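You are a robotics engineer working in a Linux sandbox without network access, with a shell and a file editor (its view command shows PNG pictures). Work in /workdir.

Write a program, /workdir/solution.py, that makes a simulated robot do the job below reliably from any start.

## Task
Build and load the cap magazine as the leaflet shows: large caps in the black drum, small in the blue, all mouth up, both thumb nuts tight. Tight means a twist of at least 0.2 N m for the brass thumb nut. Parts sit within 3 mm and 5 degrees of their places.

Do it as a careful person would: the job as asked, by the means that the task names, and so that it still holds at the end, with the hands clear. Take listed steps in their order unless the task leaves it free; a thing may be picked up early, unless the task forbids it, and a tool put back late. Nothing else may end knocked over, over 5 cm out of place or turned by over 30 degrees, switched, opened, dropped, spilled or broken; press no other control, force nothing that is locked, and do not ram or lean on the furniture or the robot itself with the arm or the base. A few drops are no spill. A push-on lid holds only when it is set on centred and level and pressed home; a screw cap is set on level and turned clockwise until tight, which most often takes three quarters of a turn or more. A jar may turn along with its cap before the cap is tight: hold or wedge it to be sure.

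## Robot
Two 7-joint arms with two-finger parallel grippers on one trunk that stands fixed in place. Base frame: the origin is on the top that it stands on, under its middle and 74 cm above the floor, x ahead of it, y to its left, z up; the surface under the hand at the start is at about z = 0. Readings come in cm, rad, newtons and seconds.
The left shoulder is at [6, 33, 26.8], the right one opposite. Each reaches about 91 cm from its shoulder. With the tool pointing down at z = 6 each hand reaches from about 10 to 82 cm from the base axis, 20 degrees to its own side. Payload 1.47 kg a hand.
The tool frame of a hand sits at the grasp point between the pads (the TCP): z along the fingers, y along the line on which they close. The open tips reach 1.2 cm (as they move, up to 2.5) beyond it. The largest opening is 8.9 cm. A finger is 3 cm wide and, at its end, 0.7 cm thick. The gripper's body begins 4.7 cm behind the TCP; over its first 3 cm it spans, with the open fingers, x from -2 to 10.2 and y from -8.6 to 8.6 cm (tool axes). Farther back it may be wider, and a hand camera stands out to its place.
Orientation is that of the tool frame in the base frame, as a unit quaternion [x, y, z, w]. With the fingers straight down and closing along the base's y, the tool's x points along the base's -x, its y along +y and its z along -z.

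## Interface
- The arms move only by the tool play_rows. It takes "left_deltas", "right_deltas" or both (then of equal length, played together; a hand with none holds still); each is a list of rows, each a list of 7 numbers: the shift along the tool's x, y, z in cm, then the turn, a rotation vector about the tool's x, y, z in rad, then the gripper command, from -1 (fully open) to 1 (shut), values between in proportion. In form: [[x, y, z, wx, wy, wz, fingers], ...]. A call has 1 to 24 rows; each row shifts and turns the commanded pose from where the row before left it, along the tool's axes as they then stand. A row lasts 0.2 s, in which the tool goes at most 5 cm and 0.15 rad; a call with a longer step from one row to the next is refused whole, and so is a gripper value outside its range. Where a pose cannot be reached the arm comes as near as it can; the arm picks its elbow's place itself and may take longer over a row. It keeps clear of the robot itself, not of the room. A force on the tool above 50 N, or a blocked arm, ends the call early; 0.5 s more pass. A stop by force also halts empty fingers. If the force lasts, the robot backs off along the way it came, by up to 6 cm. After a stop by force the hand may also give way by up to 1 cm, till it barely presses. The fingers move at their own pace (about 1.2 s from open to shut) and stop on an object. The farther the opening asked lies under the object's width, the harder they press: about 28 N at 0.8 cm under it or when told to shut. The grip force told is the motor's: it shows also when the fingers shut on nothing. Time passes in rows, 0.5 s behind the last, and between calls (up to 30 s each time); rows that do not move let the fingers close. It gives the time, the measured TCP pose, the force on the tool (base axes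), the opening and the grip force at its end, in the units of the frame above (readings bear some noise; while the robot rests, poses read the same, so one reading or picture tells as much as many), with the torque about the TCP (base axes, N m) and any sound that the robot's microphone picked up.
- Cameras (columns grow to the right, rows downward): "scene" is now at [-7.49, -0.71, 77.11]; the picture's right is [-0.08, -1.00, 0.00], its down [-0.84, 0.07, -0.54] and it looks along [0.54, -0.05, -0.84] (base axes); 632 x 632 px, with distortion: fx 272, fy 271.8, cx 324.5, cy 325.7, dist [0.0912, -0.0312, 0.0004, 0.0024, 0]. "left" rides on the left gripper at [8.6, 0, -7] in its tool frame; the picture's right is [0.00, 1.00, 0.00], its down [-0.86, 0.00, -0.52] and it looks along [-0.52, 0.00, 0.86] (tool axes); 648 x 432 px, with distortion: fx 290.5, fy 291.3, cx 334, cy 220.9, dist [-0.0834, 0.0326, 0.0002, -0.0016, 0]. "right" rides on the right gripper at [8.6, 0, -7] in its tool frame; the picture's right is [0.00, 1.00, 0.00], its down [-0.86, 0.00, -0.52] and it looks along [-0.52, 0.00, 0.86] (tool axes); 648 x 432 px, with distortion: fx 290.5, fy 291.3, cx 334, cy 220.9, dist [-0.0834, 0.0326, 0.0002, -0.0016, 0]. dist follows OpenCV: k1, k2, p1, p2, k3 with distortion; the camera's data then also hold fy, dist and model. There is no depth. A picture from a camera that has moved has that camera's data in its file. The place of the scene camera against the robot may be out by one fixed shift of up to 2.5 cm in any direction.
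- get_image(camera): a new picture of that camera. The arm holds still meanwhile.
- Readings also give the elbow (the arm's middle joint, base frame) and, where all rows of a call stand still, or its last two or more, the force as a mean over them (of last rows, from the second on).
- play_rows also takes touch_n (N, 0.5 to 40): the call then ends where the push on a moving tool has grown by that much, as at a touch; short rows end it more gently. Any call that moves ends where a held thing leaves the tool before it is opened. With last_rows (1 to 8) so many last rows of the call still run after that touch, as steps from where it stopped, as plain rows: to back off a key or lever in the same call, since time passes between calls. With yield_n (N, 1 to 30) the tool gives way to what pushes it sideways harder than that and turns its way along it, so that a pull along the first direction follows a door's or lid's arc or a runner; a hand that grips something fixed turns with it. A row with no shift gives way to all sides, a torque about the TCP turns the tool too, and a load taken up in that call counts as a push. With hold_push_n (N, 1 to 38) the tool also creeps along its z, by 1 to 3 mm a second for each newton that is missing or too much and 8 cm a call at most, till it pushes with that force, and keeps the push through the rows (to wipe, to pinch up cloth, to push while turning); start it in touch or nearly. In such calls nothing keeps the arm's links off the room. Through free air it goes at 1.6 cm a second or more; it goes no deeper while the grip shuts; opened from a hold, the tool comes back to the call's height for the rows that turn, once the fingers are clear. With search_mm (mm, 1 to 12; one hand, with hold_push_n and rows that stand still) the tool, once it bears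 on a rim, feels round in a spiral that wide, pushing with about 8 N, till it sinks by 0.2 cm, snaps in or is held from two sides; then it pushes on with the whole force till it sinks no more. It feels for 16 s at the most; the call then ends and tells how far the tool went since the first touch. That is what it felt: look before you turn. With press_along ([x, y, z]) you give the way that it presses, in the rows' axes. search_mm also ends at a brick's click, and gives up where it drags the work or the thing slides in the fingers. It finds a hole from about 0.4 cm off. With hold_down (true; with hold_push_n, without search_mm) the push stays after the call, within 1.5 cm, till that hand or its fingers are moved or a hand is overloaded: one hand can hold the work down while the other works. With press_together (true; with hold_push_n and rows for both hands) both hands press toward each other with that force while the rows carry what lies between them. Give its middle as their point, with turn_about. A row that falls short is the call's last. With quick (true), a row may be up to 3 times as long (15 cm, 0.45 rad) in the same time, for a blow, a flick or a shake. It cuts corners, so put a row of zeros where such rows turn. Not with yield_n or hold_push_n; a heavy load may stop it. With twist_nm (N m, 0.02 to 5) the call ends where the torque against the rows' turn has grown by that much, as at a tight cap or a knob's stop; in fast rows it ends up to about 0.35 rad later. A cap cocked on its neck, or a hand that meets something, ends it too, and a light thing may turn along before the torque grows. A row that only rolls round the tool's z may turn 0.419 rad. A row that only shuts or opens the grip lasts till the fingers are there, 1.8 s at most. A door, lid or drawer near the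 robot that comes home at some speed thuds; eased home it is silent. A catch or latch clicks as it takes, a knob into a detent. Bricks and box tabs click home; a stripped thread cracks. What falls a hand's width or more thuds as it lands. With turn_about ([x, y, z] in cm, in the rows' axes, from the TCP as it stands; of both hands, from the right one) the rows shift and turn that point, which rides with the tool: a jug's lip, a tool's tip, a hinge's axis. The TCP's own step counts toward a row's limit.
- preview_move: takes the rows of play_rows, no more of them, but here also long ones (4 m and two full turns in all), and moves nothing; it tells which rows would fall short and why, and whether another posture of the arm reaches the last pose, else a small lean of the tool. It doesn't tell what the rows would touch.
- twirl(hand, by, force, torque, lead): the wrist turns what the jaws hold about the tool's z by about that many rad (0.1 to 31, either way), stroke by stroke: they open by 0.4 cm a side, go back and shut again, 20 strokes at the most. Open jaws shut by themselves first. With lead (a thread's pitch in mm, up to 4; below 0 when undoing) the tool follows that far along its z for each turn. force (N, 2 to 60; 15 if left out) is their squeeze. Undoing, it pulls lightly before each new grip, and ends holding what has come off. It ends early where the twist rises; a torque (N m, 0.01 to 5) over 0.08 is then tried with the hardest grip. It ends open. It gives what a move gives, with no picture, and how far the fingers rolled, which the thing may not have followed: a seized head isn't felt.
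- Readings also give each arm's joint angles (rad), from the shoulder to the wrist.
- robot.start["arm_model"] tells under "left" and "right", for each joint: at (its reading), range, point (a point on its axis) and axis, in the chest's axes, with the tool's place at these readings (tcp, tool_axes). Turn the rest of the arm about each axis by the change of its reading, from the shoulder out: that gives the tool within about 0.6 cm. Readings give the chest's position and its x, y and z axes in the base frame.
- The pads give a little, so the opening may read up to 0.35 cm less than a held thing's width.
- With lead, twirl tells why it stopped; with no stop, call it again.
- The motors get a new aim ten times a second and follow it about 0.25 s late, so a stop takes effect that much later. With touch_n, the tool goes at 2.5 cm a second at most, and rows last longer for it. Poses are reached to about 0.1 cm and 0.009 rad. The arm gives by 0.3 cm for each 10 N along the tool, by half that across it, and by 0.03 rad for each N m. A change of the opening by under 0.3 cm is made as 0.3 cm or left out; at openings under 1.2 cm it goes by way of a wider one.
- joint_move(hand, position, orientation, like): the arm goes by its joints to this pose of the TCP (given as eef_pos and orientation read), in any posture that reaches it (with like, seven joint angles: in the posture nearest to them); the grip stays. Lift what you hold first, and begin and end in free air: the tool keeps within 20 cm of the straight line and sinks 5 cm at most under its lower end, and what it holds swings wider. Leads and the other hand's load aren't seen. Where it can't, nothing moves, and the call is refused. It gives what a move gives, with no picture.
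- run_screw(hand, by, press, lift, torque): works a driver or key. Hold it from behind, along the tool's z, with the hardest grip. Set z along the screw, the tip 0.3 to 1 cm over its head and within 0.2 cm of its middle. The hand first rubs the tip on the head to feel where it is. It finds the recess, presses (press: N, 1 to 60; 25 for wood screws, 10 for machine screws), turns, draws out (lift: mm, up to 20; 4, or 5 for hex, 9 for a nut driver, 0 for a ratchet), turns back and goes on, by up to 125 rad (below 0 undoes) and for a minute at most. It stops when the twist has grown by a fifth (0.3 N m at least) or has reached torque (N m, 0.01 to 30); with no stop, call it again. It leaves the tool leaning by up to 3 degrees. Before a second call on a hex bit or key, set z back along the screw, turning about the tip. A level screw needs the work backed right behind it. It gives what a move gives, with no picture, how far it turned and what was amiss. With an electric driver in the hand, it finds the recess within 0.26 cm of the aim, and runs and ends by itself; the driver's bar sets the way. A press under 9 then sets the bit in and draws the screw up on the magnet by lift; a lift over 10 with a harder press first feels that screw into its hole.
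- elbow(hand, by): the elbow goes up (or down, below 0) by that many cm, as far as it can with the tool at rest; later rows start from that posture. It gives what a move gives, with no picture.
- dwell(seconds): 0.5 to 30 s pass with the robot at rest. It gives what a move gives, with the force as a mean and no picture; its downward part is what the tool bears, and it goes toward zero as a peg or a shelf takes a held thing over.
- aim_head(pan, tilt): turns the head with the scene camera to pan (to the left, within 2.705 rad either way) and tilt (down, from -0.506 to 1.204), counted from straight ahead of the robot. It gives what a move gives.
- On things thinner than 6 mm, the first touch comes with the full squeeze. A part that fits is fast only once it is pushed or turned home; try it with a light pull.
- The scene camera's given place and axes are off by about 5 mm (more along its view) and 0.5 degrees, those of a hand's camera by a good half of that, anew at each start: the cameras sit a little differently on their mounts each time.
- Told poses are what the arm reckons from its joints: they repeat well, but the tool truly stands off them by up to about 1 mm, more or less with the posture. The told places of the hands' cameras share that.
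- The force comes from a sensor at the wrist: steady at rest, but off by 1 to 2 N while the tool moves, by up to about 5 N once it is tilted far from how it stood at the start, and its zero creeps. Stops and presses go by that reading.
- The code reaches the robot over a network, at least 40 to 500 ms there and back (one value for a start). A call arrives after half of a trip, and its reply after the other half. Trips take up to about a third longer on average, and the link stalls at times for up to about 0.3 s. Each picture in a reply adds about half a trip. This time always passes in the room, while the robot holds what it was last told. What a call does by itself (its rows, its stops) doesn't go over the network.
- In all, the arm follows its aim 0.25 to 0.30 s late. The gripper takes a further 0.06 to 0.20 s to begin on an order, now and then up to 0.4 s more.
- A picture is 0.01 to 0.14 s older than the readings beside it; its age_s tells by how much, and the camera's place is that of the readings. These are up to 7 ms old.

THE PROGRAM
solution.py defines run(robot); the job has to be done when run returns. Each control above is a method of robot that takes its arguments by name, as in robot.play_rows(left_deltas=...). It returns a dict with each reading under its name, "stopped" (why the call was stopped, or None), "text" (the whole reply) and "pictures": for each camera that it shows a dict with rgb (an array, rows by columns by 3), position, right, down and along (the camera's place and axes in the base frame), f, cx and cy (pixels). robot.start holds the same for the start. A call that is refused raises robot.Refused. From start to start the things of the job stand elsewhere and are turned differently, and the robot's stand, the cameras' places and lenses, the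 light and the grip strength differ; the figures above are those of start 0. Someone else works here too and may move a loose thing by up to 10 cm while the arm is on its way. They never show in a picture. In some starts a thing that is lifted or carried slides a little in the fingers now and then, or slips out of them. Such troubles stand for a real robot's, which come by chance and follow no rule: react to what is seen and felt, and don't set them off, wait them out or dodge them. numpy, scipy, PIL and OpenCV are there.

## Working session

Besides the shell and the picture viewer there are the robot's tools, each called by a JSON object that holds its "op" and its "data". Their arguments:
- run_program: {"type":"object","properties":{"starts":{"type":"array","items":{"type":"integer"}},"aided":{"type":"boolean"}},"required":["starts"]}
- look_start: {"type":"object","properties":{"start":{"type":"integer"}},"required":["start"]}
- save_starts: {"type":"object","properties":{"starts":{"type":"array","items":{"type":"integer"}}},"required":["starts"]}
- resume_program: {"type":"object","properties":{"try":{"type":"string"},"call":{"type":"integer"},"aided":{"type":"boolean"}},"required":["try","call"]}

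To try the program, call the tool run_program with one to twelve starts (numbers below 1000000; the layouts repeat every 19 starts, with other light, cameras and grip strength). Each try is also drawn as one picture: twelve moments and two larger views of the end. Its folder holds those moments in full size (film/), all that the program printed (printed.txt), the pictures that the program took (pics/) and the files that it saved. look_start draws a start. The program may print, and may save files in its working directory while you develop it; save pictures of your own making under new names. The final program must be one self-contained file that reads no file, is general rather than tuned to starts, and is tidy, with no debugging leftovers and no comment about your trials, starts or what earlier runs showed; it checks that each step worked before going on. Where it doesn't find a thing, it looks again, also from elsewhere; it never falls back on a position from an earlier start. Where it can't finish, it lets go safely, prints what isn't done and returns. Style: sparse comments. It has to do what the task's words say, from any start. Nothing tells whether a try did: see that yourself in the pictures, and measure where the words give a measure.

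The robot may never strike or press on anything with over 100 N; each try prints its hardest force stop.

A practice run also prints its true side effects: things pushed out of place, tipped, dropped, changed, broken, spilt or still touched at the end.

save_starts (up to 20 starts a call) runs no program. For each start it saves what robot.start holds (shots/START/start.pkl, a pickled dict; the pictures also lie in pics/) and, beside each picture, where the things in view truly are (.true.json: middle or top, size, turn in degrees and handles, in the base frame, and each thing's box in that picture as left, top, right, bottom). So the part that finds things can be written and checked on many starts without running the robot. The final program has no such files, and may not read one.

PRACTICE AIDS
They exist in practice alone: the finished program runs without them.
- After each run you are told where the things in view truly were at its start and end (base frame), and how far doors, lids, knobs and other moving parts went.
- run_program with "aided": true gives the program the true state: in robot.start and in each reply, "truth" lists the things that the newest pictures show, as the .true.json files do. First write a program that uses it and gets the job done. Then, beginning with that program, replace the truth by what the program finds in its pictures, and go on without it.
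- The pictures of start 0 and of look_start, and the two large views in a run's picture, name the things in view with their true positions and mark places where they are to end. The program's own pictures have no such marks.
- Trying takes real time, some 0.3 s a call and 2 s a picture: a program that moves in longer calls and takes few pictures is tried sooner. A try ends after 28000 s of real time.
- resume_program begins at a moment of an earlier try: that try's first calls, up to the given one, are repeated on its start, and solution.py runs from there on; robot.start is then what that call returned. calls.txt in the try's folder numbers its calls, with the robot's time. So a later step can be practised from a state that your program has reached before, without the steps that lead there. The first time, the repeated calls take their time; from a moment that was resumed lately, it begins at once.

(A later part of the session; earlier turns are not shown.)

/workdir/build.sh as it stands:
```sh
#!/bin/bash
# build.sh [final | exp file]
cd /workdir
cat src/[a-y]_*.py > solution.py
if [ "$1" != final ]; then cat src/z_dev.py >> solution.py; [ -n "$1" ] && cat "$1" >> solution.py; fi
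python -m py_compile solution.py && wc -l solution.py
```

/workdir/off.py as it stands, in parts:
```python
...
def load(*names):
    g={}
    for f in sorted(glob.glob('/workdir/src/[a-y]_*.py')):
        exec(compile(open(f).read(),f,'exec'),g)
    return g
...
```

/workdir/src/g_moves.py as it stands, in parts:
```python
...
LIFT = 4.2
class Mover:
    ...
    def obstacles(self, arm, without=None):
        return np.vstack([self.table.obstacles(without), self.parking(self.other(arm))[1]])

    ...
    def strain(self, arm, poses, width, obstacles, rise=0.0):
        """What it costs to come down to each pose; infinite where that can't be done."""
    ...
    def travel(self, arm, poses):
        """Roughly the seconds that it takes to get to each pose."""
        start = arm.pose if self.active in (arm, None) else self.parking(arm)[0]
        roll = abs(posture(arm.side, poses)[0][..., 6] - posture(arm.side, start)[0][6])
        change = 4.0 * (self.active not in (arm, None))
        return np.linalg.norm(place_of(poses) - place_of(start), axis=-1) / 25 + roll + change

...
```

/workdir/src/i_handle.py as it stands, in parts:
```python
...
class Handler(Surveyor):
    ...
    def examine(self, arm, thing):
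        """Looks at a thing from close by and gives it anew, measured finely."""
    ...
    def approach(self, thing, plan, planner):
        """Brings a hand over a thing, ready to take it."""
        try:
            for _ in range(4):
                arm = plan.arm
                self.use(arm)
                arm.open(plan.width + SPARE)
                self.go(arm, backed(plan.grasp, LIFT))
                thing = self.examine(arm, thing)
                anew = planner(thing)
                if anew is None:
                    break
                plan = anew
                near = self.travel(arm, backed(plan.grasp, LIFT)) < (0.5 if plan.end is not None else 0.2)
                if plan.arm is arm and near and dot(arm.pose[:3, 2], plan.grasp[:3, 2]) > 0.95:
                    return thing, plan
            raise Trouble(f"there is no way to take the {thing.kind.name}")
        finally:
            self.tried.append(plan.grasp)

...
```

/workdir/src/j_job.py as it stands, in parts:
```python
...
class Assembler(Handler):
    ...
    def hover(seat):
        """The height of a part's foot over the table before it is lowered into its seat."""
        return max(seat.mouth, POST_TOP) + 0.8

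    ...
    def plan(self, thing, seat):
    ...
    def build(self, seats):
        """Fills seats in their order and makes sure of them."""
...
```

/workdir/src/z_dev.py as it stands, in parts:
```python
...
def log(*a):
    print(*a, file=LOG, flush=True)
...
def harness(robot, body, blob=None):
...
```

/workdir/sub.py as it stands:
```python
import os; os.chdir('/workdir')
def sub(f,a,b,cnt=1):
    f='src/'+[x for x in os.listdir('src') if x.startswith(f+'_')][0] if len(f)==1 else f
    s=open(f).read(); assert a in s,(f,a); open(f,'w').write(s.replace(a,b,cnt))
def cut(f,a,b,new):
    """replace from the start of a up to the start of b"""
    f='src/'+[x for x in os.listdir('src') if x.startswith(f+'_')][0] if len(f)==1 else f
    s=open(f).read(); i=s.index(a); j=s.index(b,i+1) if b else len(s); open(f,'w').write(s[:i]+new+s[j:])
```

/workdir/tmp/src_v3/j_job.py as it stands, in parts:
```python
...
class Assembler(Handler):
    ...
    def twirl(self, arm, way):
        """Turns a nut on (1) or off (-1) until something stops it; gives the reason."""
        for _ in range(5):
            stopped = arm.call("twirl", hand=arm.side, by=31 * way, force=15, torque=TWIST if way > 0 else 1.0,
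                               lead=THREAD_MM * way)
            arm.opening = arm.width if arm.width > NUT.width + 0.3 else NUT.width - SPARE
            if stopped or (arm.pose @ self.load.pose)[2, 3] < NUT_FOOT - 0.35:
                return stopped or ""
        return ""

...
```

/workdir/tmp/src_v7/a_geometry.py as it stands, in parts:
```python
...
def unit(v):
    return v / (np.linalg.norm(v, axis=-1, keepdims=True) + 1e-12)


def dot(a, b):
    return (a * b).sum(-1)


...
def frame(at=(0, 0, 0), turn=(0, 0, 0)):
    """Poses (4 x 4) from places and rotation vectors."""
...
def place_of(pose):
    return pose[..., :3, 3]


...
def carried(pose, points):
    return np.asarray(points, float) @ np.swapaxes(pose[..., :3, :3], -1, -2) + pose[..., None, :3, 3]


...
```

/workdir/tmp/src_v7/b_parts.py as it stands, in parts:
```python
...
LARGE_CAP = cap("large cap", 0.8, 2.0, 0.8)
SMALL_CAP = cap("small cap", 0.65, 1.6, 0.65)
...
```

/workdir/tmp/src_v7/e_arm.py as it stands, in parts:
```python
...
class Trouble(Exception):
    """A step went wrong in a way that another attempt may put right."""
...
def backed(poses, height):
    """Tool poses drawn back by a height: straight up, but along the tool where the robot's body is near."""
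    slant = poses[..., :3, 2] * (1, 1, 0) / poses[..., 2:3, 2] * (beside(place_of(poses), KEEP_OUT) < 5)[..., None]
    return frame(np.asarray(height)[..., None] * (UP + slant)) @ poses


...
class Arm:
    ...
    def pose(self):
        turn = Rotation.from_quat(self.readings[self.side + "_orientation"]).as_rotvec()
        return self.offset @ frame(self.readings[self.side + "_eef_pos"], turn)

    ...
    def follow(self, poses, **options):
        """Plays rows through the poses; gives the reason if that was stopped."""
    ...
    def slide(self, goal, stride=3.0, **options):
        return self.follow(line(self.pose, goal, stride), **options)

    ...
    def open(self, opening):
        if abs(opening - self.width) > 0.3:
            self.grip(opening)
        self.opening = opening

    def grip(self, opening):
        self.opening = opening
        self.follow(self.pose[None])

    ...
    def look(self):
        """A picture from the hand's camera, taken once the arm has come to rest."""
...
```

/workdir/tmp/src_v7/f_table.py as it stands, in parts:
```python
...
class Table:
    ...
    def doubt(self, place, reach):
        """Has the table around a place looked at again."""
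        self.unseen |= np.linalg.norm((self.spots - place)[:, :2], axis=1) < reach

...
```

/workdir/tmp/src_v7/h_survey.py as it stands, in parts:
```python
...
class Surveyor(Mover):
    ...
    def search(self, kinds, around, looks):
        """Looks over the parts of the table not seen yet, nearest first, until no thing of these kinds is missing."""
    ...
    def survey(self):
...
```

```bash
cd /workdir && python - <<'EOF'
from sub import *
sub('i','''                thing = self.examine(arm, thing)
                anew = planner(thing)
''','''                expected = thing.middle
                thing = self.examine(arm, thing)
                anew = planner(thing)
''')
sub('i','''                near = self.travel(arm, backed(plan.grasp, LIFT)) < (0.5 if plan.end is not None else 0.2)
                if plan.arm is arm and near and dot(arm.pose[:3, 2], plan.grasp[:3, 2]) > 0.95:
''','''                near = self.travel(arm, backed(plan.grasp, LIFT)) < (0.5 if plan.end is not None else 0.2)
                near &= np.linalg.norm(thing.middle - expected) < 0.8
                if plan.arm is arm and near and dot(arm.pose[:3, 2], plan.grasp[:3, 2]) > 0.95:
''')
sub('i','''            for _ in range(4):
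                arm = plan.arm''','''            for _ in range(5):
                arm = plan.arm''')
EOF
cat > tmp/slips.py <<'EOF'
import glob,re,sys
for f in sorted(glob.glob('runs/0[23][0-9]*/log.txt')):
    L=open(f).read().split('\n'); kind=''
    for i,l in enumerate(L):
        if l.startswith('  examine'): kind=' '.join(l.split()[1:3]); ex=l
        if l.startswith('[') and 'left the tool' in l:
            g=[j for j in range(i,0,-1) if re.search(r'play_rows . n=1 ',L[j])][0]
            P=lambda s:[float(x) for x in re.search(r'\[([-\d\. ]+)\] yaw',s).group(1).split()]
            T=lambda s:float(re.search(r't=([\d\.]+)',s).group(1))
            a,b=P(L[g]),P(l)
            print(f[5:17],kind,'calls after grip',sum(x.startswith('[') for x in L[g+1:i+1]),'dt %.1f'%(T(l)-T(L[g])),'moved %.1f'%((a[0]-b[0])**2+(a[1]-b[1])**2)**.5,'dz %.1f'%(b[2]-a[2]),'at',b)
EOF
python tmp/slips.py
```

```text
020_start53/ large cap calls after grip 2 dt 3.2 moved 12.9 dz 4.9 at [30.12, -1.1, 8.23]
020_start53/ thumb nut calls after grip 1 dt 1.3 moved 0.1 dz 4.2 at [16.37, -6.51, 7.22]
020_start53/ thumb nut calls after grip 1 dt 1.4 moved 0.0 dz 4.3 at [14.72, -6.82, 7.52]
022_start7/l blue drum calls after grip 2 dt 3.6 moved 14.4 dz 6.4 at [40.17, -4.87, 10.51]
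022_start7/l blue drum calls after grip 1 dt 1.5 moved 0.0 dz 4.1 at [44.3, -9.95, 8.14]
023_start57/ black drum calls after grip 2 dt 4.0 moved 24.2 dz 6.3 at [42.64, -0.09, 10.53]
023_start57/ black drum calls after grip 1 dt 1.0 moved 0.1 dz 3.4 at [38.22, 3.3, 10.04]
023_start65/ blue drum calls after grip 1 dt 1.6 moved 0.1 dz 4.1 at [79.91, 10.0, 8.55]
024_start80/ cover [49.89 calls after grip 2 dt 3.4 moved 15.0 dz 6.4 at [34.89, -3.07, 10.17]
024_start90/ large cap calls after grip 2 dt 3.6 moved 23.2 dz 4.9 at [31.58, 1.8, 8.4]
024_start90/ large cap calls after grip 2 dt 3.3 moved 20.3 dz 4.6 at [28.71, 3.79, 8.44]
024_start93/ small cap calls after grip 0 dt 0.0 moved 0.0 dz 0.0 at [31.79, -26.33, 4.04]
026_start26/ small cap calls after grip 2 dt 3.6 moved 22.4 dz 4.7 at [30.19, -4.16, 8.05]
026_start26/ small cap calls after grip 2 dt 4.0 moved 17.1 dz 2.6 at [44.69, -16.22, 6.79]
026_start32/ large cap calls after grip 2 dt 2.9 moved 8.5 dz 4.5 at [67.88, -2.74, 8.2]
026_start34/ small cap calls after grip 1 dt 1.7 moved 0.1 dz 4.2 at [15.73, -16.71, 7.73]
029_start35/ small cap calls after grip 2 dt 3.0 moved 14.9 dz 4.8 at [32.15, 4.21, 7.93]
029_start35/ small cap calls after grip 2 dt 2.5 moved 9.5 dz 4.6 at [36.49, -7.05, 7.76]
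029_start38/ small cap calls after grip 2 dt 3.7 moved 17.0 dz 6.5 at [63.79, -12.09, 9.64]
033_start13/ small cap calls after grip 1 dt 1.2 moved 0.1 dz 3.1 at [52.24, -4.08, 7.9]
033_start13/ small cap calls after grip 4 dt 10.1 moved 12.0 dz 1.8 at [54.29, 18.97, 4.38]
034_start88/ black drum calls after grip 2 dt 3.6 moved 11.3 dz 6.4 at [29.98, 2.54, 10.68]
034_start88/ large cap calls after grip 2 dt 3.9 moved 21.9 dz 4.7 at [31.61, 9.13, 8.25]
034_start89/ large cap calls after grip 2 dt 4.2 moved 15.4 dz 5.3 at [53.79, 0.11, 8.9]
```

```bash
cd /workdir && df -h . | tail -1 && du -sh runs && cat > tmp/e_rain.py <<'EOF'
def rain(job, chances, seed, spread=1.6):
    """lets go of the load near its seat, with the chance given for its kind"""
    push = job.push_home; rng = np.random.default_rng(seed); done = set()
    def hook(arm, seat, end):
        if id(seat) in done or rng.random() > chances.get(seat.kind, 0) or (arm.pose @ job.load.pose)[2, 3] < job.hover(seat) - 0.4:
            return push(arm, seat, end)
        done.add(id(seat))
        off = np.r_[rng.normal(0, spread * rng.choice([0.3, 1, 1.5]), 2), rng.uniform(0, 0.8)]
        start = arm.pose; goal = frame(off) @ start; moving = rng.random() < 0.5
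        if np.isfinite(job.strain(arm, goal[None], arm.width + 2.0, job.obstacles(arm))).all():
            if moving:
                far = frame(unit(off * (1, 1, 0)) * 3) @ goal
                if np.isfinite(job.strain(arm, far[None], arm.width + 2.0, job.obstacles(arm))).all():
                    arm.slide(far, 2.0); arm.opening = arm.width + 1.6; arm.slide(goal, 1.2)
            else:
                arm.slide(goal, 2.0)
        arm.grip(seat.kind.width + 1.6); arm.follow(np.array([arm.pose] * 5)); job.retreat = arm.pose[2, 3]
        arm.look()
        odd = [(t['name'][:5], np.round(carried(np.linalg.inv(job.table.bench), [t['centre']])[0], 1).tolist(), t['tilt']) for t in job.robot.truth if t['tilt'] > 2]
        log('  DROPPING', seat.kind.name, off, moving, 'ODD', odd); job.load = None; job.table.doubt(place_of(arm.pose), 14)
        raise Trouble('scripted drop')
    job.push_home = hook
def run(robot):
    def body(job):
        rain(job, {LARGE_CAP: 0.7, SMALL_CAP: 0.7}, int(abs(robot.start['left_eef_pos'][0]) * 1000))
        job.survey(); S = job.table.seats
        log('  BUILT', job.build(S[:14]))
    harness(robot, body)
EOF
./build.sh tmp/e_rain.py
```

```text
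/dev/vda        252G  3.5G   78G   5% /
1.8G	runs
2108 solution.py
```

{"op": "run_program", "data": {"starts": [100,101,102,105,106,109,111,112], "aided": true}}

```text
start 100: the program ran to its end; ended at 1292 s after 564 calls; force stops 0; side effects: none; picture: runs/035_start100/film.png
truly, at the start (base frame, cm): black drum middle [49.6, 14.7, 1.3], turned 93.0 degrees; large weld cap middle [36.3, 16.1, 1.0], turned 28.0 degrees; large weld cap middle [33.0, 28.7, 1.0], turned -63.0 degrees; large weld cap middle [26.5, 1.4, 1.0], turned -176.0 degrees; large weld cap middle [29.7, 32.8, 1.0], turned 15.0 degrees; large weld cap middle [23.9, -13.2, 1.0], turned 81.0 degrees; large weld cap middle [18.3, -4.2, 1.0], turned -144.0 degrees; blue drum middle [52.7, -27.1, 1.3], turned 104.0 degrees; small weld cap middle [22.8, 6.2, 0.8], turned 137.0 degrees; small weld cap middle [14.8, -16.2, 0.8], turned -42.0 degrees; small weld cap middle [20.6, -11.4, 0.8], turned 52.0 degrees; small weld cap middle [21.5, -22.1, 0.8], turned -112.0 degrees; small weld cap middle [19.0, -26.0, 0.8], turned 160.0 degrees; small weld cap middle [13.3, -5.9, 0.8], turned 20.0 degrees; clear cover middle [50.5, -4.1, 1.6], turned -79.0 degrees; brass thumb nut middle [37.3, 37.3, 0.9], turned -74.0 degrees
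truly, at the end (base frame, cm): black drum middle [35.0, 2.6, 2.7], turned 87.0 degrees; large weld cap middle [53.7, -21.1, 1.0], turned -12.0 degrees; large weld cap middle [33.0, 28.7, 1.0], turned -63.0 degrees; large weld cap middle [47.3, -26.1, 0.8], turned 31.0 degrees; large weld cap middle [29.7, 32.8, 1.0], turned 15.0 degrees; large weld cap middle [34.8, -1.0, 2.7], turned 94.0 degrees; large weld cap middle [38.0, 0.6, 2.7], turned -113.0 degrees; blue drum middle [35.0, -8.6, 2.7], turned 150.0 degrees; small weld cap middle [22.8, 6.2, 0.8], turned 137.0 degrees; small weld cap middle [14.8, -16.2, 0.8], turned -42.0 degrees; small weld cap middle [20.6, -11.4, 0.8], turned 52.0 degrees; small weld cap middle [21.5, -22.1, 0.8], turned -112.0 degrees; small weld cap middle [19.0, -26.0, 0.8], turned 160.0 degrees; small weld cap middle [13.3, -5.9, 0.8], turned 20.0 degrees; clear cover middle [50.5, -4.1, 1.6], turned -79.0 degrees; brass thumb nut middle [37.3, 37.3, 0.9], turned -74.0 degrees
Not done: 4 x large cap not mounted; 6 x small cap not mounted; 1 x cover not mounted; 2 x thumb nut not mounted. Last trouble: ['the large cap is not where it was']
t 1292.2 troubles {'slip': 3, 'scripted drop': 2, 'the large cap does not go into its place': 14, 'the large cap is not where it was': 2}

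start 101: the program ran to its end; ended at 1559 s after 860 calls; force stops 0; side effects: none; picture: runs/035_start101/film.png
truly, at the start (base frame, cm): black drum middle [47.2, 15.5, 1.3], turned -76.0 degrees; large weld cap middle [27.1, 4.7, 1.0], turned 58.0 degrees; large weld cap middle [35.8, 27.0, 1.0], turned -6.0 degrees; large weld cap middle [41.7, 7.0, 1.0], turned 76.0 degrees; large weld cap middle [23.6, -11.1, 1.0], turned 39.0 degrees; large weld cap middle [43.4, -0.3, 1.0], turned 91.0 degrees; blue drum middle [44.4, -30.7, 1.3], turned 161.0 degrees; small weld cap middle [42.5, -22.0, 0.8], turned 162.0 degrees; small weld cap middle [16.6, -16.5, 0.8], turned 47.0 degrees; small weld cap middle [20.7, -27.7, 0.8], turned -35.0 degrees; small weld cap middle [20.0, -15.6, 0.8], turned 44.0 degrees; small weld cap middle [48.8, -42.4, 0.8], turned -29.0 degrees; small weld cap middle [19.4, -8.2, 0.8], turned -152.0 degrees; clear cover middle [51.7, -8.5, 1.6], turned -94.0 degrees; brass thumb nut middle [26.3, -18.5, 0.9], turned 46.0 degrees; brass thumb nut middle [17.1, -0.8, 0.9], turned 67.0 degrees
truly, at the end (base frame, cm): black drum middle [35.0, -2.4, 2.7], turned -89.0 degrees; large weld cap middle [34.9, 1.2, 2.7], turned 150.0 degrees; large weld cap middle [31.8, -0.6, 2.7], turned 153.0 degrees; large weld cap middle [38.1, -0.5, 2.7], turned 87.0 degrees; large weld cap middle [31.9, -4.2, 2.7], turned 62.0 degrees; large weld cap middle [35.0, -6.0, 2.7], turned 1.0 degrees; large weld cap middle [38.0, -3.9, 3.5], turned -96.0 degrees; blue drum middle [35.0, -13.6, 2.7], turned -150.0 degrees; small weld cap middle [38.1, -11.8, 2.7], turned -119.0 degrees; small weld cap middle [35.0, -17.2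, 2.7], turned -150.0 degrees; small weld cap middle [31.8, -15.4, 2.7], turned -22.0 degrees; small weld cap middle [34.9, -10.0, 2.7], turned 61.0 degrees; small weld cap middle [38.1, -15.4, 2.7], turned 0.0 degrees; small weld cap middle [31.9, -11.8, 2.7], turned 30.0 degrees; clear cover middle [51.6, -8.5, 1.6], turned -94.0 degrees; brass thumb nut middle [43.0, 14.4, 0.9], turned 62.0 degrees
Not done: 1 x cover not mounted; 2 x thumb nut not mounted. Last trouble: ['the small cap is not where it was']
t 1559.0 troubles {'scripted drop': 9, 'the large cap is not where it was': 2, 'slip': 2, 'the small cap is not where it was': 9, 'there is no way to take the small cap': 1}

start 102: the program ran to its end; ended at 1972 s after 1069 calls; force stops 0; side effects: none; picture: runs/035_start102/film.png
truly, at the start (base frame, cm): black drum middle [48.6, 27.3, 1.3], turned -38.0 degrees; large weld cap middle [37.7, 29.2, 1.0], turned -156.0 degrees; large weld cap middle [36.9, 38.9, 1.0], turned -158.0 degrees; large weld cap middle [20.0, -6.8, 1.0], turned 152.0 degrees; large weld cap middle [21.5, 8.5, 1.0], turned 68.0 degrees; large weld cap middle [16.0, 10.7, 1.0], turned 86.0 degrees; large weld cap middle [19.9, 32.5, 1.0], turned 97.0 degrees; blue drum middle [48.5, -11.3, 1.3], turned -171.0 degrees; small weld cap middle [15.8, -22.4, 0.8], turned 166.0 degrees; small weld cap middle [9.4, -6.3, 0.8], turned 23.0 degrees; small weld cap middle [15.8, -3.3, 0.8], turned 13.0 degrees; small weld cap middle [24.7, -25.9, 0.8], turned -11.0 degrees; small weld cap middle [33.9, 20.8, 0.8], turned 151.0 degrees; small weld cap middle [43.8, -25.9, 0.8], turned -123.0 degrees; clear cover middle [49.2, 7.5, 1.6], turned -90.0 degrees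; brass thumb nut middle [23.2, 14.0, 0.9], turned 124.0 degrees
truly, at the end (base frame, cm): black drum middle [35.0, 12.6, 2.7], turned -89.0 degrees; large weld cap middle [31.9, 10.8, 2.7], turned -149.0 degrees; large weld cap middle [35.0, 16.2, 2.7], turned -89.0 degrees; large weld cap middle [38.1, 14.5, 2.7], turned 134.0 degrees; large weld cap middle [35.1, 9.0, 2.7], turned 149.0 degrees; large weld cap middle [38.2, 10.8, 2.7], turned 77.0 degrees; large weld cap middle [31.9, 14.4, 2.7], turned 47.0 degrees; blue drum middle [35.0, 1.4, 2.7], turned -151.0 degrees; small weld cap middle [38.2, 3.1, 2.7], turned -138.0 degrees; small weld cap middle [38.1, -0.5, 2.7], turned 11.0 degrees; small weld cap middle [31.9, -0.4, 2.7], turned 64.0 degrees; small weld cap middle [32.0, 3.2, 2.7], turned -18.0 degrees; small weld cap middle [34.9, -2.2, 2.7], turned 1.0 degrees; small weld cap middle [35.1, 5.0, 2.7], turned -113.0 degrees; clear cover middle [49.2, 7.5, 1.6], turned -90.0 degrees; brass thumb nut middle [23.2, 14.0, 0.9], turned 124.0 degrees
Not done: 1 x cover not mounted; 2 x thumb nut not mounted. Last trouble: ['the fingers did not close well on a large cap']
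t 1971.8 troubles {'scripted drop': 7, 'the large cap is not where it was': 4, 'the fingers did not close well on a smal': 2, 'the small cap is not where it was': 6, 'there is no way to take the small cap': 2, 'there is no way to take the large cap': 2, 'the fingers did not close well on a larg': 2}

start 105: the program ran to its end; ended at 2099 s after 1058 calls; force stops 0; side effects: none; picture: runs/035_start105/film.png
truly, at the start (base frame, cm): black drum middle [51.3, 16.0, 1.3], turned 42.0 degrees; large weld cap middle [27.8, -2.9, 1.0], turned -138.0 degrees; large weld cap middle [39.4, 21.9, 1.0], turned -111.0 degrees; large weld cap middle [27.3, -9.0, 1.0], turned 30.0 degrees; large weld cap middle [20.9, 23.6, 1.0], turned -14.0 degrees; large weld cap middle [14.2, -4.3, 1.0], turned -88.0 degrees; large weld cap middle [20.3, 7.9, 1.0], turned -132.0 degrees; blue drum middle [45.8, -28.1, 1.3], turned -67.0 degrees; small weld cap middle [28.3, -42.7, 0.8], turned -136.0 degrees; small weld cap middle [18.2, -11.3, 0.8], turned 80.0 degrees; small weld cap middle [13.0, -15.7, 0.8], turned -111.0 degrees; small weld cap middle [12.7, -25.1, 0.8], turned 72.0 degrees; small weld cap middle [22.8, -9.7, 0.8], turned -56.0 degrees; small weld cap middle [21.8, -5.4, 0.8], turned -121.0 degrees; clear cover middle [51.6, -5.5, 1.6], turned -85.0 degrees; brass thumb nut middle [21.5, 0.9, 0.9], turned -170.0 degrees
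truly, at the end (base frame, cm): black drum middle [35.0, -2.4, 2.7], turned 30.0 degrees; large weld cap middle [31.9, -4.2, 2.7], turned -139.0 degrees; large weld cap middle [31.9, -0.6, 2.7], turned 29.0 degrees; large weld cap middle [38.1, -4.2, 2.7], turned 0.0 degrees; large weld cap middle [35.0, -6.0, 2.7], turned 59.0 degrees; large weld cap middle [34.9, 1.2, 2.7], turned 90.0 degrees; large weld cap middle [38.1, -0.6, 2.7], turned -88.0 degrees; blue drum middle [35.0, -13.6, 2.7], turned -30.0 degrees; small weld cap middle [35.0, -17.3, 2.7], turned -59.0 degrees; small weld cap middle [38.1, -11.8, 2.7], turned 31.0 degrees; small weld cap middle [31.9, -11.8, 2.7], turned 65.0 degrees; small weld cap middle [35.0, -10.1, 2.7], turned -68.0 degrees; small weld cap middle [38.2, -15.4, 2.7], turned -59.0 degrees; clear cover middle [51.6, -5.5, 1.6], turned -85.0 degrees; brass thumb nut middle [21.5, 0.9, 0.9], turned -170.0 degrees; brass thumb nut middle [43.9, -41.6, 0.9], turned -98.0 degrees
Not done: 1 x cover not mounted; 2 x thumb nut not mounted. Last trouble: ['stopped in row 3 (right hand): the held thing left the tool; the commanded pose is now the measured one']
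t 2098.7 troubles {'scripted drop': 8, 'the large cap is not where it was': 3, 'slip': 5, 'there is no way to take the large cap': 5, 'the fingers did not close well on a larg': 3, 'there is no way to take the small cap': 1}

start 106: the program ran to its end; ended at 1155 s after 657 calls; force stops 0; side effects: none; picture: runs/035_start106/film.png
truly, at the start (base frame, cm): black drum middle [47.9, 20.6, 1.3], turned -6.0 degrees; large weld cap middle [42.9, 11.7, 1.0], turned 11.0 degrees; large weld cap middle [20.4, 1.6, 1.0], turned -6.0 degrees; large weld cap middle [13.0, -2.8, 1.0], turned -96.0 degrees; large weld cap middle [20.0, 19.8, 1.0], turned -11.0 degrees; large weld cap middle [36.1, 22.2, 1.0], turned 180.0 degrees; large weld cap middle [20.7, 8.5, 1.0], turned 174.0 degrees; blue drum middle [51.9, -27.7, 1.3], turned -152.0 degrees; small weld cap middle [23.9, -16.4, 0.8], turned -146.0 degrees; small weld cap middle [26.8, 6.9, 0.8], turned 128.0 degrees; small weld cap middle [24.4, -12.0, 0.8], turned -24.0 degrees; small weld cap middle [14.7, -13.1, 0.8], turned -11.0 degrees; small weld cap middle [37.2, -25.0, 0.8], turned 143.0 degrees; small weld cap middle [25.8, -38.6, 0.8], turned -57.0 degrees; clear cover middle [49.5, -2.8, 1.6], turned -77.0 degrees; brass thumb nut middle [14.4, -19.9, 0.9], turned 108.0 degrees
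truly, at the end (base frame, cm): black drum middle [35.0, 2.6, 2.7], turned -32.0 degrees; large weld cap middle [38.1, 0.7, 2.7], turned 1.0 degrees; large weld cap middle [34.9, -1.0, 2.7], turned -41.0 degrees; large weld cap middle [38.2, 4.3, 2.7], turned -103.0 degrees; large weld cap middle [46.4, 16.4, 0.8], turned 15.0 degrees; large weld cap middle [31.8, 0.9, 2.7], turned -180.0 degrees; large weld cap middle [35.1, 6.2, 2.7], turned 121.0 degrees; blue drum middle [35.0, -8.6, 2.7], turned -91.0 degrees; small weld cap middle [38.1, -6.8, 2.7], turned -130.0 degrees; small weld cap middle [38.1, -10.4, 2.8], turned -48.0 degrees; small weld cap middle [35.0, -5.0, 2.7], turned -5.0 degrees; small weld cap middle [34.3, -7.8, 4.8], turned -124.0 degrees; small weld cap middle [31.9, -6.8, 2.7], turned 140.0 degrees; small weld cap middle [31.8, -10.3, 2.7], turned 0.0 degrees; clear cover middle [49.5, -2.8, 1.6], turned -77.0 degrees; brass thumb nut middle [14.4, -19.9, 0.9], turned 108.0 degrees
Not done: 1 x small cap not mounted; 1 x cover not mounted; 2 x thumb nut not mounted. Last trouble: ['there is no free way']
t 1154.5 troubles {'slip': 2, 'scripted drop': 7, 'the large cap is not where it was': 5, 'the small cap is not where it was': 4, 'there is no free way': 1}

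start 109: the program ran to its end; ended at 1473 s after 721 calls; force stops 0; side effects: none; picture: runs/035_start109/film.png
truly, at the start (base frame, cm): black drum middle [51.1, 15.8, 1.3], turned 174.0 degrees; large weld cap middle [16.4, 20.1, 1.0], turned 65.0 degrees; large weld cap middle [21.0, 10.3, 1.0], turned -106.0 degrees; large weld cap middle [26.8, 24.4, 1.0], turned 175.0 degrees; large weld cap middle [45.1, 7.5, 1.0], turned 101.0 degrees; large weld cap middle [19.6, -5.7, 1.0], turned 49.0 degrees; large weld cap middle [20.0, 3.6, 1.0], turned 71.0 degrees; blue drum middle [46.6, -29.0, 1.3], turned -23.0 degrees; small weld cap middle [35.8, -28.0, 0.8], turned 76.0 degrees; small weld cap middle [11.9, -15.4, 0.8], turned -158.0 degrees; small weld cap middle [30.4, -39.0, 0.8], turned 50.0 degrees; small weld cap middle [22.6, -0.6, 0.8], turned 62.0 degrees; small weld cap middle [41.1, -41.6, 0.8], turned 151.0 degrees; small weld cap middle [21.7, -23.8, 0.8], turned -144.0 degrees; clear cover middle [49.4, -7.0, 1.6], turned -95.0 degrees; brass thumb nut middle [40.3, 10.3, 0.9], turned -152.0 degrees
truly, at the end (base frame, cm): black drum middle [35.0, -2.4, 2.7], turned 151.0 degrees; large weld cap middle [31.9, -0.6, 2.7], turned 15.0 degrees; large weld cap middle [31.9, -4.2, 2.7], turned -128.0 degrees; large weld cap middle [38.2, -0.6, 2.7], turned 134.0 degrees; large weld cap middle [35.0, 1.2, 2.7], turned -180.0 degrees; large weld cap middle [35.0, -6.0, 2.7], turned 21.0 degrees; large weld cap middle [38.2, -4.2, 2.7], turned 62.0 degrees; blue drum middle [35.0, -13.6, 2.7], turned 31.0 degrees; small weld cap middle [38.2, -15.4, 2.7], turned 25.0 degrees; small weld cap middle [35.1, -17.2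, 2.7], turned -63.0 degrees; small weld cap middle [38.1, -11.8, 2.7], turned 148.0 degrees; small weld cap middle [34.9, -10.0, 2.7], turned 27.0 degrees; small weld cap middle [31.9, -15.5, 2.7], turned -163.0 degrees; small weld cap middle [31.9, -11.9, 2.7], turned -152.0 degrees; clear cover middle [49.4, -7.0, 1.6], turned -95.0 degrees; brass thumb nut middle [40.4, 10.5, 0.9], turned -148.0 degrees
Not done: 1 x cover not mounted; 2 x thumb nut not mounted. Last trouble: ['the large cap is not where it was']
t 1472.7 troubles {'slip': 5, 'scripted drop': 10, 'the large cap is not where it was': 3}

start 111: the program ran to its end; ended at 1559 s after 870 calls; force stops 0; side effects: none; picture: runs/035_start111/film.png
truly, at the start (base frame, cm): black drum middle [42.7, 29.3, 1.3], turned -30.0 degrees; large weld cap middle [10.8, 22.3, 1.0], turned -140.0 degrees; large weld cap middle [44.7, 43.5, 1.0], turned 116.0 degrees; large weld cap middle [34.7, 45.0, 1.0], turned 121.0 degrees; large weld cap middle [23.4, 10.4, 1.0], turned 12.0 degrees; large weld cap middle [28.3, 46.9, 1.0], turned 100.0 degrees; blue drum middle [46.8, -16.8, 1.3], turned 30.0 degrees; small weld cap middle [41.6, -5.9, 0.8], turned -105.0 degrees; small weld cap middle [20.9, -25.0, 0.8], turned 0.0 degrees; small weld cap middle [35.2, -9.2, 0.8], turned -119.0 degrees; small weld cap middle [9.9, -17.7, 0.8], turned 124.0 degrees; small weld cap middle [20.3, -13.5, 0.8], turned 161.0 degrees; clear cover middle [50.1, 4.4, 1.6], turned -88.0 degrees; brass thumb nut middle [11.7, 5.1, 0.9], turned 133.0 degrees; brass thumb nut middle [16.6, 5.3, 0.9], turned 88.0 degrees; leaflet middle [67.6, 4.4, 13.3], turned -88.0 degrees
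truly, at the end (base frame, cm): black drum middle [35.0, 12.6, 2.7], turned -33.0 degrees; large weld cap middle [32.0, 14.5, 2.7], turned -35.0 degrees; large weld cap middle [34.9, 9.0, 2.7], turned 59.0 degrees; large weld cap middle [38.0, 10.7, 2.7], turned 58.0 degrees; large weld cap middle [31.8, 10.9, 2.7], turned 68.0 degrees; large weld cap middle [38.2, 14.2, 2.7], turned 53.0 degrees; large weld cap middle [35.2, 16.2, 2.7], turned -125.0 degrees; blue drum middle [35.0, 1.4, 2.7], turned 30.0 degrees; small weld cap middle [31.8, -0.5, 2.7], turned -74.0 degrees; small weld cap middle [38.1, 3.2, 2.7], turned 16.0 degrees; small weld cap middle [35.0, -2.3, 2.7], turned 76.0 degrees; small weld cap middle [31.9, 3.1, 2.7], turned 81.0 degrees; small weld cap middle [35.0, 5.0, 2.7], turned -30.0 degrees; small weld cap middle [38.1, -0.4, 2.7], turned 138.0 degrees; clear cover middle [50.1, 4.4, 1.6], turned -88.0 degrees; brass thumb nut middle [11.7, 5.1, 0.9], turned 133.0 degrees
Not done: 1 x cover not mounted; 2 x thumb nut not mounted; the black drum or a cap in it may be askew. Last trouble: ['the small cap is not where it was']
t 1558.7 troubles {'the black drum is not where it was': 1, 'scripted drop': 7, 'the large cap is not where it was': 1, 'slip': 2, 'the small cap is not where it was': 3, 'the fingers did not close well on a smal': 1, 'there is no way to take the small cap': 2, 'there is no place to look from': 2}

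start 112: the program ran to its end; ended at 1143 s after 704 calls; force stops 0; side effects: none; picture: runs/035_start112/film.png
truly, at the start (base frame, cm): black drum middle [40.1, 6.7, 1.3], turned 85.0 degrees; large weld cap middle [53.0, 7.4, 1.0], turned -39.0 degrees; large weld cap middle [19.8, -3.9, 1.0], turned 32.0 degrees; large weld cap middle [21.6, 14.4, 1.0], turned 1.0 degrees; large weld cap middle [23.0, 19.3, 1.0], turned -174.0 degrees; large weld cap middle [20.1, 9.0, 1.0], turned -61.0 degrees; large weld cap middle [23.3, -21.1, 1.0], turned -61.0 degrees; blue drum middle [46.8, -41.9, 1.3], turned 40.0 degrees; small weld cap middle [31.7, -26.7, 0.8], turned -162.0 degrees; small weld cap middle [27.2, -19.8, 0.8], turned -59.0 degrees; small weld cap middle [24.5, -14.8, 0.8], turned 149.0 degrees; clear cover middle [48.3, -12.0, 1.6], turned -91.0 degrees; brass thumb nut middle [26.3, -4.4, 0.9], turned 131.0 degrees; brass thumb nut middle [47.8, -30.7, 0.9], turned -113.0 degrees; large cap holder middle [28.5, 9.5, 0.8], turned -90.0 degrees; small cap holder middle [28.5, -35.5, 0.7], turned -90.0 degrees
truly, at the end (base frame, cm): black drum middle [35.0, -7.4, 2.7], turned 90.0 degrees; large weld cap middle [31.9, -9.2, 2.7], turned -106.0 degrees; large weld cap middle [38.1, -9.2, 2.7], turned -2.0 degrees; large weld cap middle [31.8, -5.6, 2.7], turned -107.0 degrees; large weld cap middle [34.9, -3.8, 2.7], turned -152.0 degrees; large weld cap middle [38.1, -5.6, 2.7], turned -61.0 degrees; large weld cap middle [35.0, -11.0, 2.7], turned -44.0 degrees; blue drum middle [35.0, -18.6, 2.7], turned 91.0 degrees; small weld cap middle [31.9, -20.4, 2.7], turned 170.0 degrees; small weld cap middle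 [38.1, -20.3, 2.7], turned -1.0 degrees; small weld cap middle [35.0, -14.9, 2.7], turned 134.0 degrees; small weld cap middle [35.1, -22.2, 2.7], turned 0.0 degrees; small weld cap middle [32.1, -17.0, 3.3], turned -136.0 degrees; small weld cap middle [38.1, -16.8, 2.7], turned -83.0 degrees; clear cover middle [48.3, -12.0, 1.6], turned -91.0 degrees; brass thumb nut middle [26.3, -4.4, 0.9], turned 131.0 degrees
Not done: 1 x cover not mounted; 2 x thumb nut not mounted. Last trouble: ['the large cap is not where it was']
t 1142.6 troubles {'scripted drop': 8, 'slip': 2, 'the small cap is not where it was': 2, 'there is no way to take the large cap': 1, 'the fingers did not close well on a larg': 5, 'the large cap is not where it was': 1}
```

```bash
cd /workdir; grep -h DROPPING runs/035*/log.txt | sed -e 's/DROPPING//' | cut -c1-190
```

```text
   large cap [-1.52  0.81  0.64] False ODD []
   large cap [-0.08 -0.26  0.79] False ODD [('large', [3.1, 3.8, 2.7], 6)]
   large cap [ 0.31 -3.69  0.61] True ODD [('large', [1.6, -2.5, 3.7], 90)]
   large cap [-0.22 -2.06  0.65] True ODD [('large', [3.9, 0.3, 2.2], 90)]
   large cap [ 0.01 -1.58  0.49] False ODD [('large', [3.9, 0.3, 2.2], 90), ('large', [-7.2, -7.2, 0.8], 90)]
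   large cap [1.83 0.21 0.21] True ODD [('large', [3.9, 0.3, 2.2], 90), ('large', [8.6, 6.1, 0.8], 90), ('large', [-7.2, -7.2, 0.8], 90)]
   large cap [-0.49 -0.17  0.61] False ODD [('large', [3.9, 0.3, 2.2], 90), ('large', [-3.0, 7.4, 2.7], 8), ('large', [3.3, 7.4, 2.7], 4), ('large', [-7.2, -7.2, 0.8], 90)]
   large cap [ 0.23 -0.99  0.69] True ODD [('large', [3.9, 0.3, 2.2], 90), ('large', [-3.0, 7.4, 2.7], 8), ('large', [3.3, 7.4, 2.7], 4), ('large', [3.1, 3.9, 3.5], 100)]
   small cap [-0.26 -0.03  0.62] True ODD [('large', [-3.0, 7.4, 2.7], 8), ('large', [3.3, 7.4, 2.7], 3), ('large', [3.1, 3.9, 3.5], 101)]
   small cap [ 0.11 -0.06  0.76] False ODD [('large', [-3.0, 7.4, 2.7], 8), ('large', [3.3, 7.4, 2.7], 3), ('large', [3.1, 3.9, 3.5], 101), ('small', [-2.6, -3.7, 4.1], 25), ('small', [-3.1,
   small cap [0.17 0.26 0.54] True ODD [('large', [3.3, 7.4, 2.7], 3), ('large', [3.1, 3.9, 3.5], 101), ('small', [23.5, -2.4, 0.6], 90)]
   large cap [-0.39 -4.19  0.2 ] False ODD [('large', [-0.2, -2.2, 3.4], 43)]
   large cap [-1.3  -0.43  0.43] False ODD []
   large cap [-1.85  1.13  0.  ] False ODD []
   small cap [-2.18  1.11  0.11] False ODD [('small', [-2.6, 0.3, 2.0], 90)]
   small cap [-0.41  2.76  0.78] False ODD [('large', [10.4, -17.5, 1.0], 34), ('small', [5.5, 0.6, 2.0], 90), ('small', [-3.0, -1.0, 2.0], 90)]
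   small cap [-1.68  0.65  0.29] False ODD [('large', [10.4, -17.5, 1.0], 34), ('small', [-3.0, -1.0, 2.0], 89), ('small', [-6.1, -6.8, 2.0], 90)]
   small cap [-2.66  0.    0.25] True ODD [('large', [10.4, -17.5, 1.0], 34), ('small', [-12.6, -7.6, 0.6], 90)]
   large cap [ 0.94 -1.64  0.08] False ODD [('large', [3.3, 0.4, 2.2], 90)]
   large cap [-0.91  1.79  0.3 ] True ODD [('large', [12.6, 27.3, 0.8], 90), ('large', [3.3, 0.4, 2.2], 90), ('large', [2.5, 11.8, 2.2], 90)]
   large cap [ 0.52 -2.18  0.63] True ODD [('large', [-7.9, 2.2, 1.0], 180), ('large', [3.3, 0.4, 2.2], 90)]
   large cap [0.13 1.92 0.63] False ODD [('large', [-3.1, 7.4, 2.7], 180), ('large', [-3.7, 14.6, 0.8], 90)]
   small cap [-0.49 -3.71  0.02] True ODD [('large', [-3.1, 7.4, 2.7], 180)]
   small cap [-0.67  0.14  0.6 ] True ODD [('large', [-3.1, 7.4, 2.7], 180), ('small', [-1.2, -2.7, 3.5], 90)]
   small cap [ 0.22 -0.66  0.45] True ODD [('large', [-3.1, 7.4, 2.7], 180)]
   small cap [3.68 2.1  0.51] False ODD [('large', [-3.1, 7.4, 2.7], 180), ('small', [3.7, -6.0, 3.5], 81), ('small', [3.0, -7.4, 2.8], 4)]
   large cap [-0.4  -0.86  0.32] True ODD [('large', [3.0, 3.6, 2.7], 4), ('large', [-4.7, 0.2, 2.2], 90)]
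   large cap [-0.93 -4.16  0.31] False ODD [('large', [3.0, 3.6, 2.7], 13), ('large', [11.6, 19.3, 0.8], 90)]
   large cap [0.14 1.46 0.58] False ODD [('large', [3.1, 3.7, 2.7], 11), ('large', [0.2, 12.1, 2.2], 90), ('large', [11.6, 19.3, 0.8], 90)]
   small cap [-2.17  1.64  0.57] False ODD [('large', [3.1, 3.7, 2.7], 10), ('large', [0.2, 12.1, 2.2], 90), ('small', [-4.0, -0.1, 2.0], 90)]
   small cap [-0.15 -0.43  0.45] False ODD [('large', [3.1, 3.7, 2.7], 10), ('large', [0.2, 12.1, 2.2], 90), ('small', [3.1, -7.5, 2.8], 11)]
   small cap [-1.76  2.58  0.3 ] True ODD [('large', [3.1, 3.7, 2.7], 10), ('large', [0.2, 12.1, 2.2], 90), ('small', [3.1, -7.5, 2.8], 11), ('small', [-8.6, -3.6, 0.6], 90)]
   small cap [-0.34  2.02  0.29] True ODD [('large', [3.1, 3.7, 2.7], 10), ('large', [0.2, 12.1, 2.2], 90), ('small', [3.1, -7.4, 2.8], 11)]
   large cap [-0.03 -0.59  0.75] False ODD [('large', [11.5, 16.3, 0.8], 90)]
   large cap [0.51 0.   0.62] False ODD [('large', [11.5, 16.3, 0.8], 90)]
   large cap [-0.25 -1.23  0.28] False ODD [('large', [11.5, 16.3, 0.8], 90)]
   large cap [-0.28 -0.15  0.79] False ODD [('large', [3.1, 7.4, 2.7], 4), ('large', [11.5, 16.3, 0.8], 90)]
   large cap [-0.63  0.74  0.74] False ODD [('large', [3.1, 7.4, 2.7], 4), ('large', [11.5, 16.3, 0.8], 90)]
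   large cap [-0.89 -3.81  0.18] False ODD [('large', [-2.0, 6.5, 3.9], 36)]
   small cap [-1.32  0.67  0.09] False ODD [('large', [-2.0, 6.5, 3.9], 36)]
   small cap [ 0.14 -1.81  0.29] False ODD []
   small cap [-1.57  1.71  0.06] False ODD [('small', [-3.3, -3.9, 2.8], 12)]
   small cap [-0.76  4.79  0.34] False ODD [('small', [-2.1, -4.4, 3.5], 90), ('small', [-3.3, -3.8, 2.8], 11)]
   large cap [1.85 2.19 0.19] True ODD []
   large cap [-2.87 -3.01  0.61] False ODD [('large', [3.2, 7.4, 3.1], 40), ('large', [-14.6, 3.2, 0.8], 90)]
   large cap [-1.54 -0.86  0.35] True ODD [('large', [-17.5, 10.2, 0.8], 90), ('large', [3.2, 7.5, 3.1], 40), ('large', [-19.0, 6.0, 0.8], 90)]
   small cap [-0.3   1.2   0.47] True ODD [('large', [3.1, 7.5, 3.1], 37), ('small', [-3.3, -1.1, 2.0], 90)]
   small cap [-5.23 -1.21  0.7 ] False ODD [('large', [3.1, 7.5, 3.1], 37), ('small', [-3.1, -1.0, 2.0], 86)]
   small cap [-1.12  1.06  0.25] False ODD [('large', [3.1, 7.5, 3.1], 37), ('small', [-3.2, -1.0, 2.0], 90), ('small', [11.4, -22.2, 0.6], 82)]
   small cap [ 2.62 -3.16  0.65] True ODD [('large', [3.1, 7.5, 3.1], 37), ('small', [-3.2, -1.0, 2.0], 90), ('small', [5.7, -14.1, 0.6], 90)]
   large cap [ 0.63 -0.54  0.49] False ODD [('large', [3.2, 3.8, 3.0], 24)]
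   large cap [-2.45  2.68  0.19] False ODD [('large', [3.2, 3.8, 3.0], 24)]
   large cap [ 0.03 -0.16  0.28] True ODD [('large', [-2.0, 6.8, 3.7], 90)]
   large cap [-0.81  3.73  0.73] True ODD [('large', [-3.0, 14.6, 0.8], 90)]
   small cap [-0.81 -3.27  0.68] False ODD [('large', [-3.0, 14.6, 0.8], 90), ('small', [-2.8, -4.0, 3.3], 116)]
   small cap [-1.29 -2.76  0.4 ] True ODD [('large', [-3.0, 14.6, 0.8], 90), ('small', [0.3, -11.5, 2.0], 82), ('small', [-2.8, -4.0, 3.3], 119)]
   small cap [-0.52 -0.05  0.54] True ODD [('large', [-3.0, 14.6, 0.8], 90), ('small', [-11.6, -11.0, 0.6], 90), ('small', [-2.8, -4.0, 3.3], 119)]
   small cap [-0.41 -0.31  0.11] True ODD [('large', [-3.0, 14.6, 0.8], 90), ('small', [-3.1, -10.2, 2.0], 90), ('small', [-2.8, -4.0, 3.3], 119)]
```

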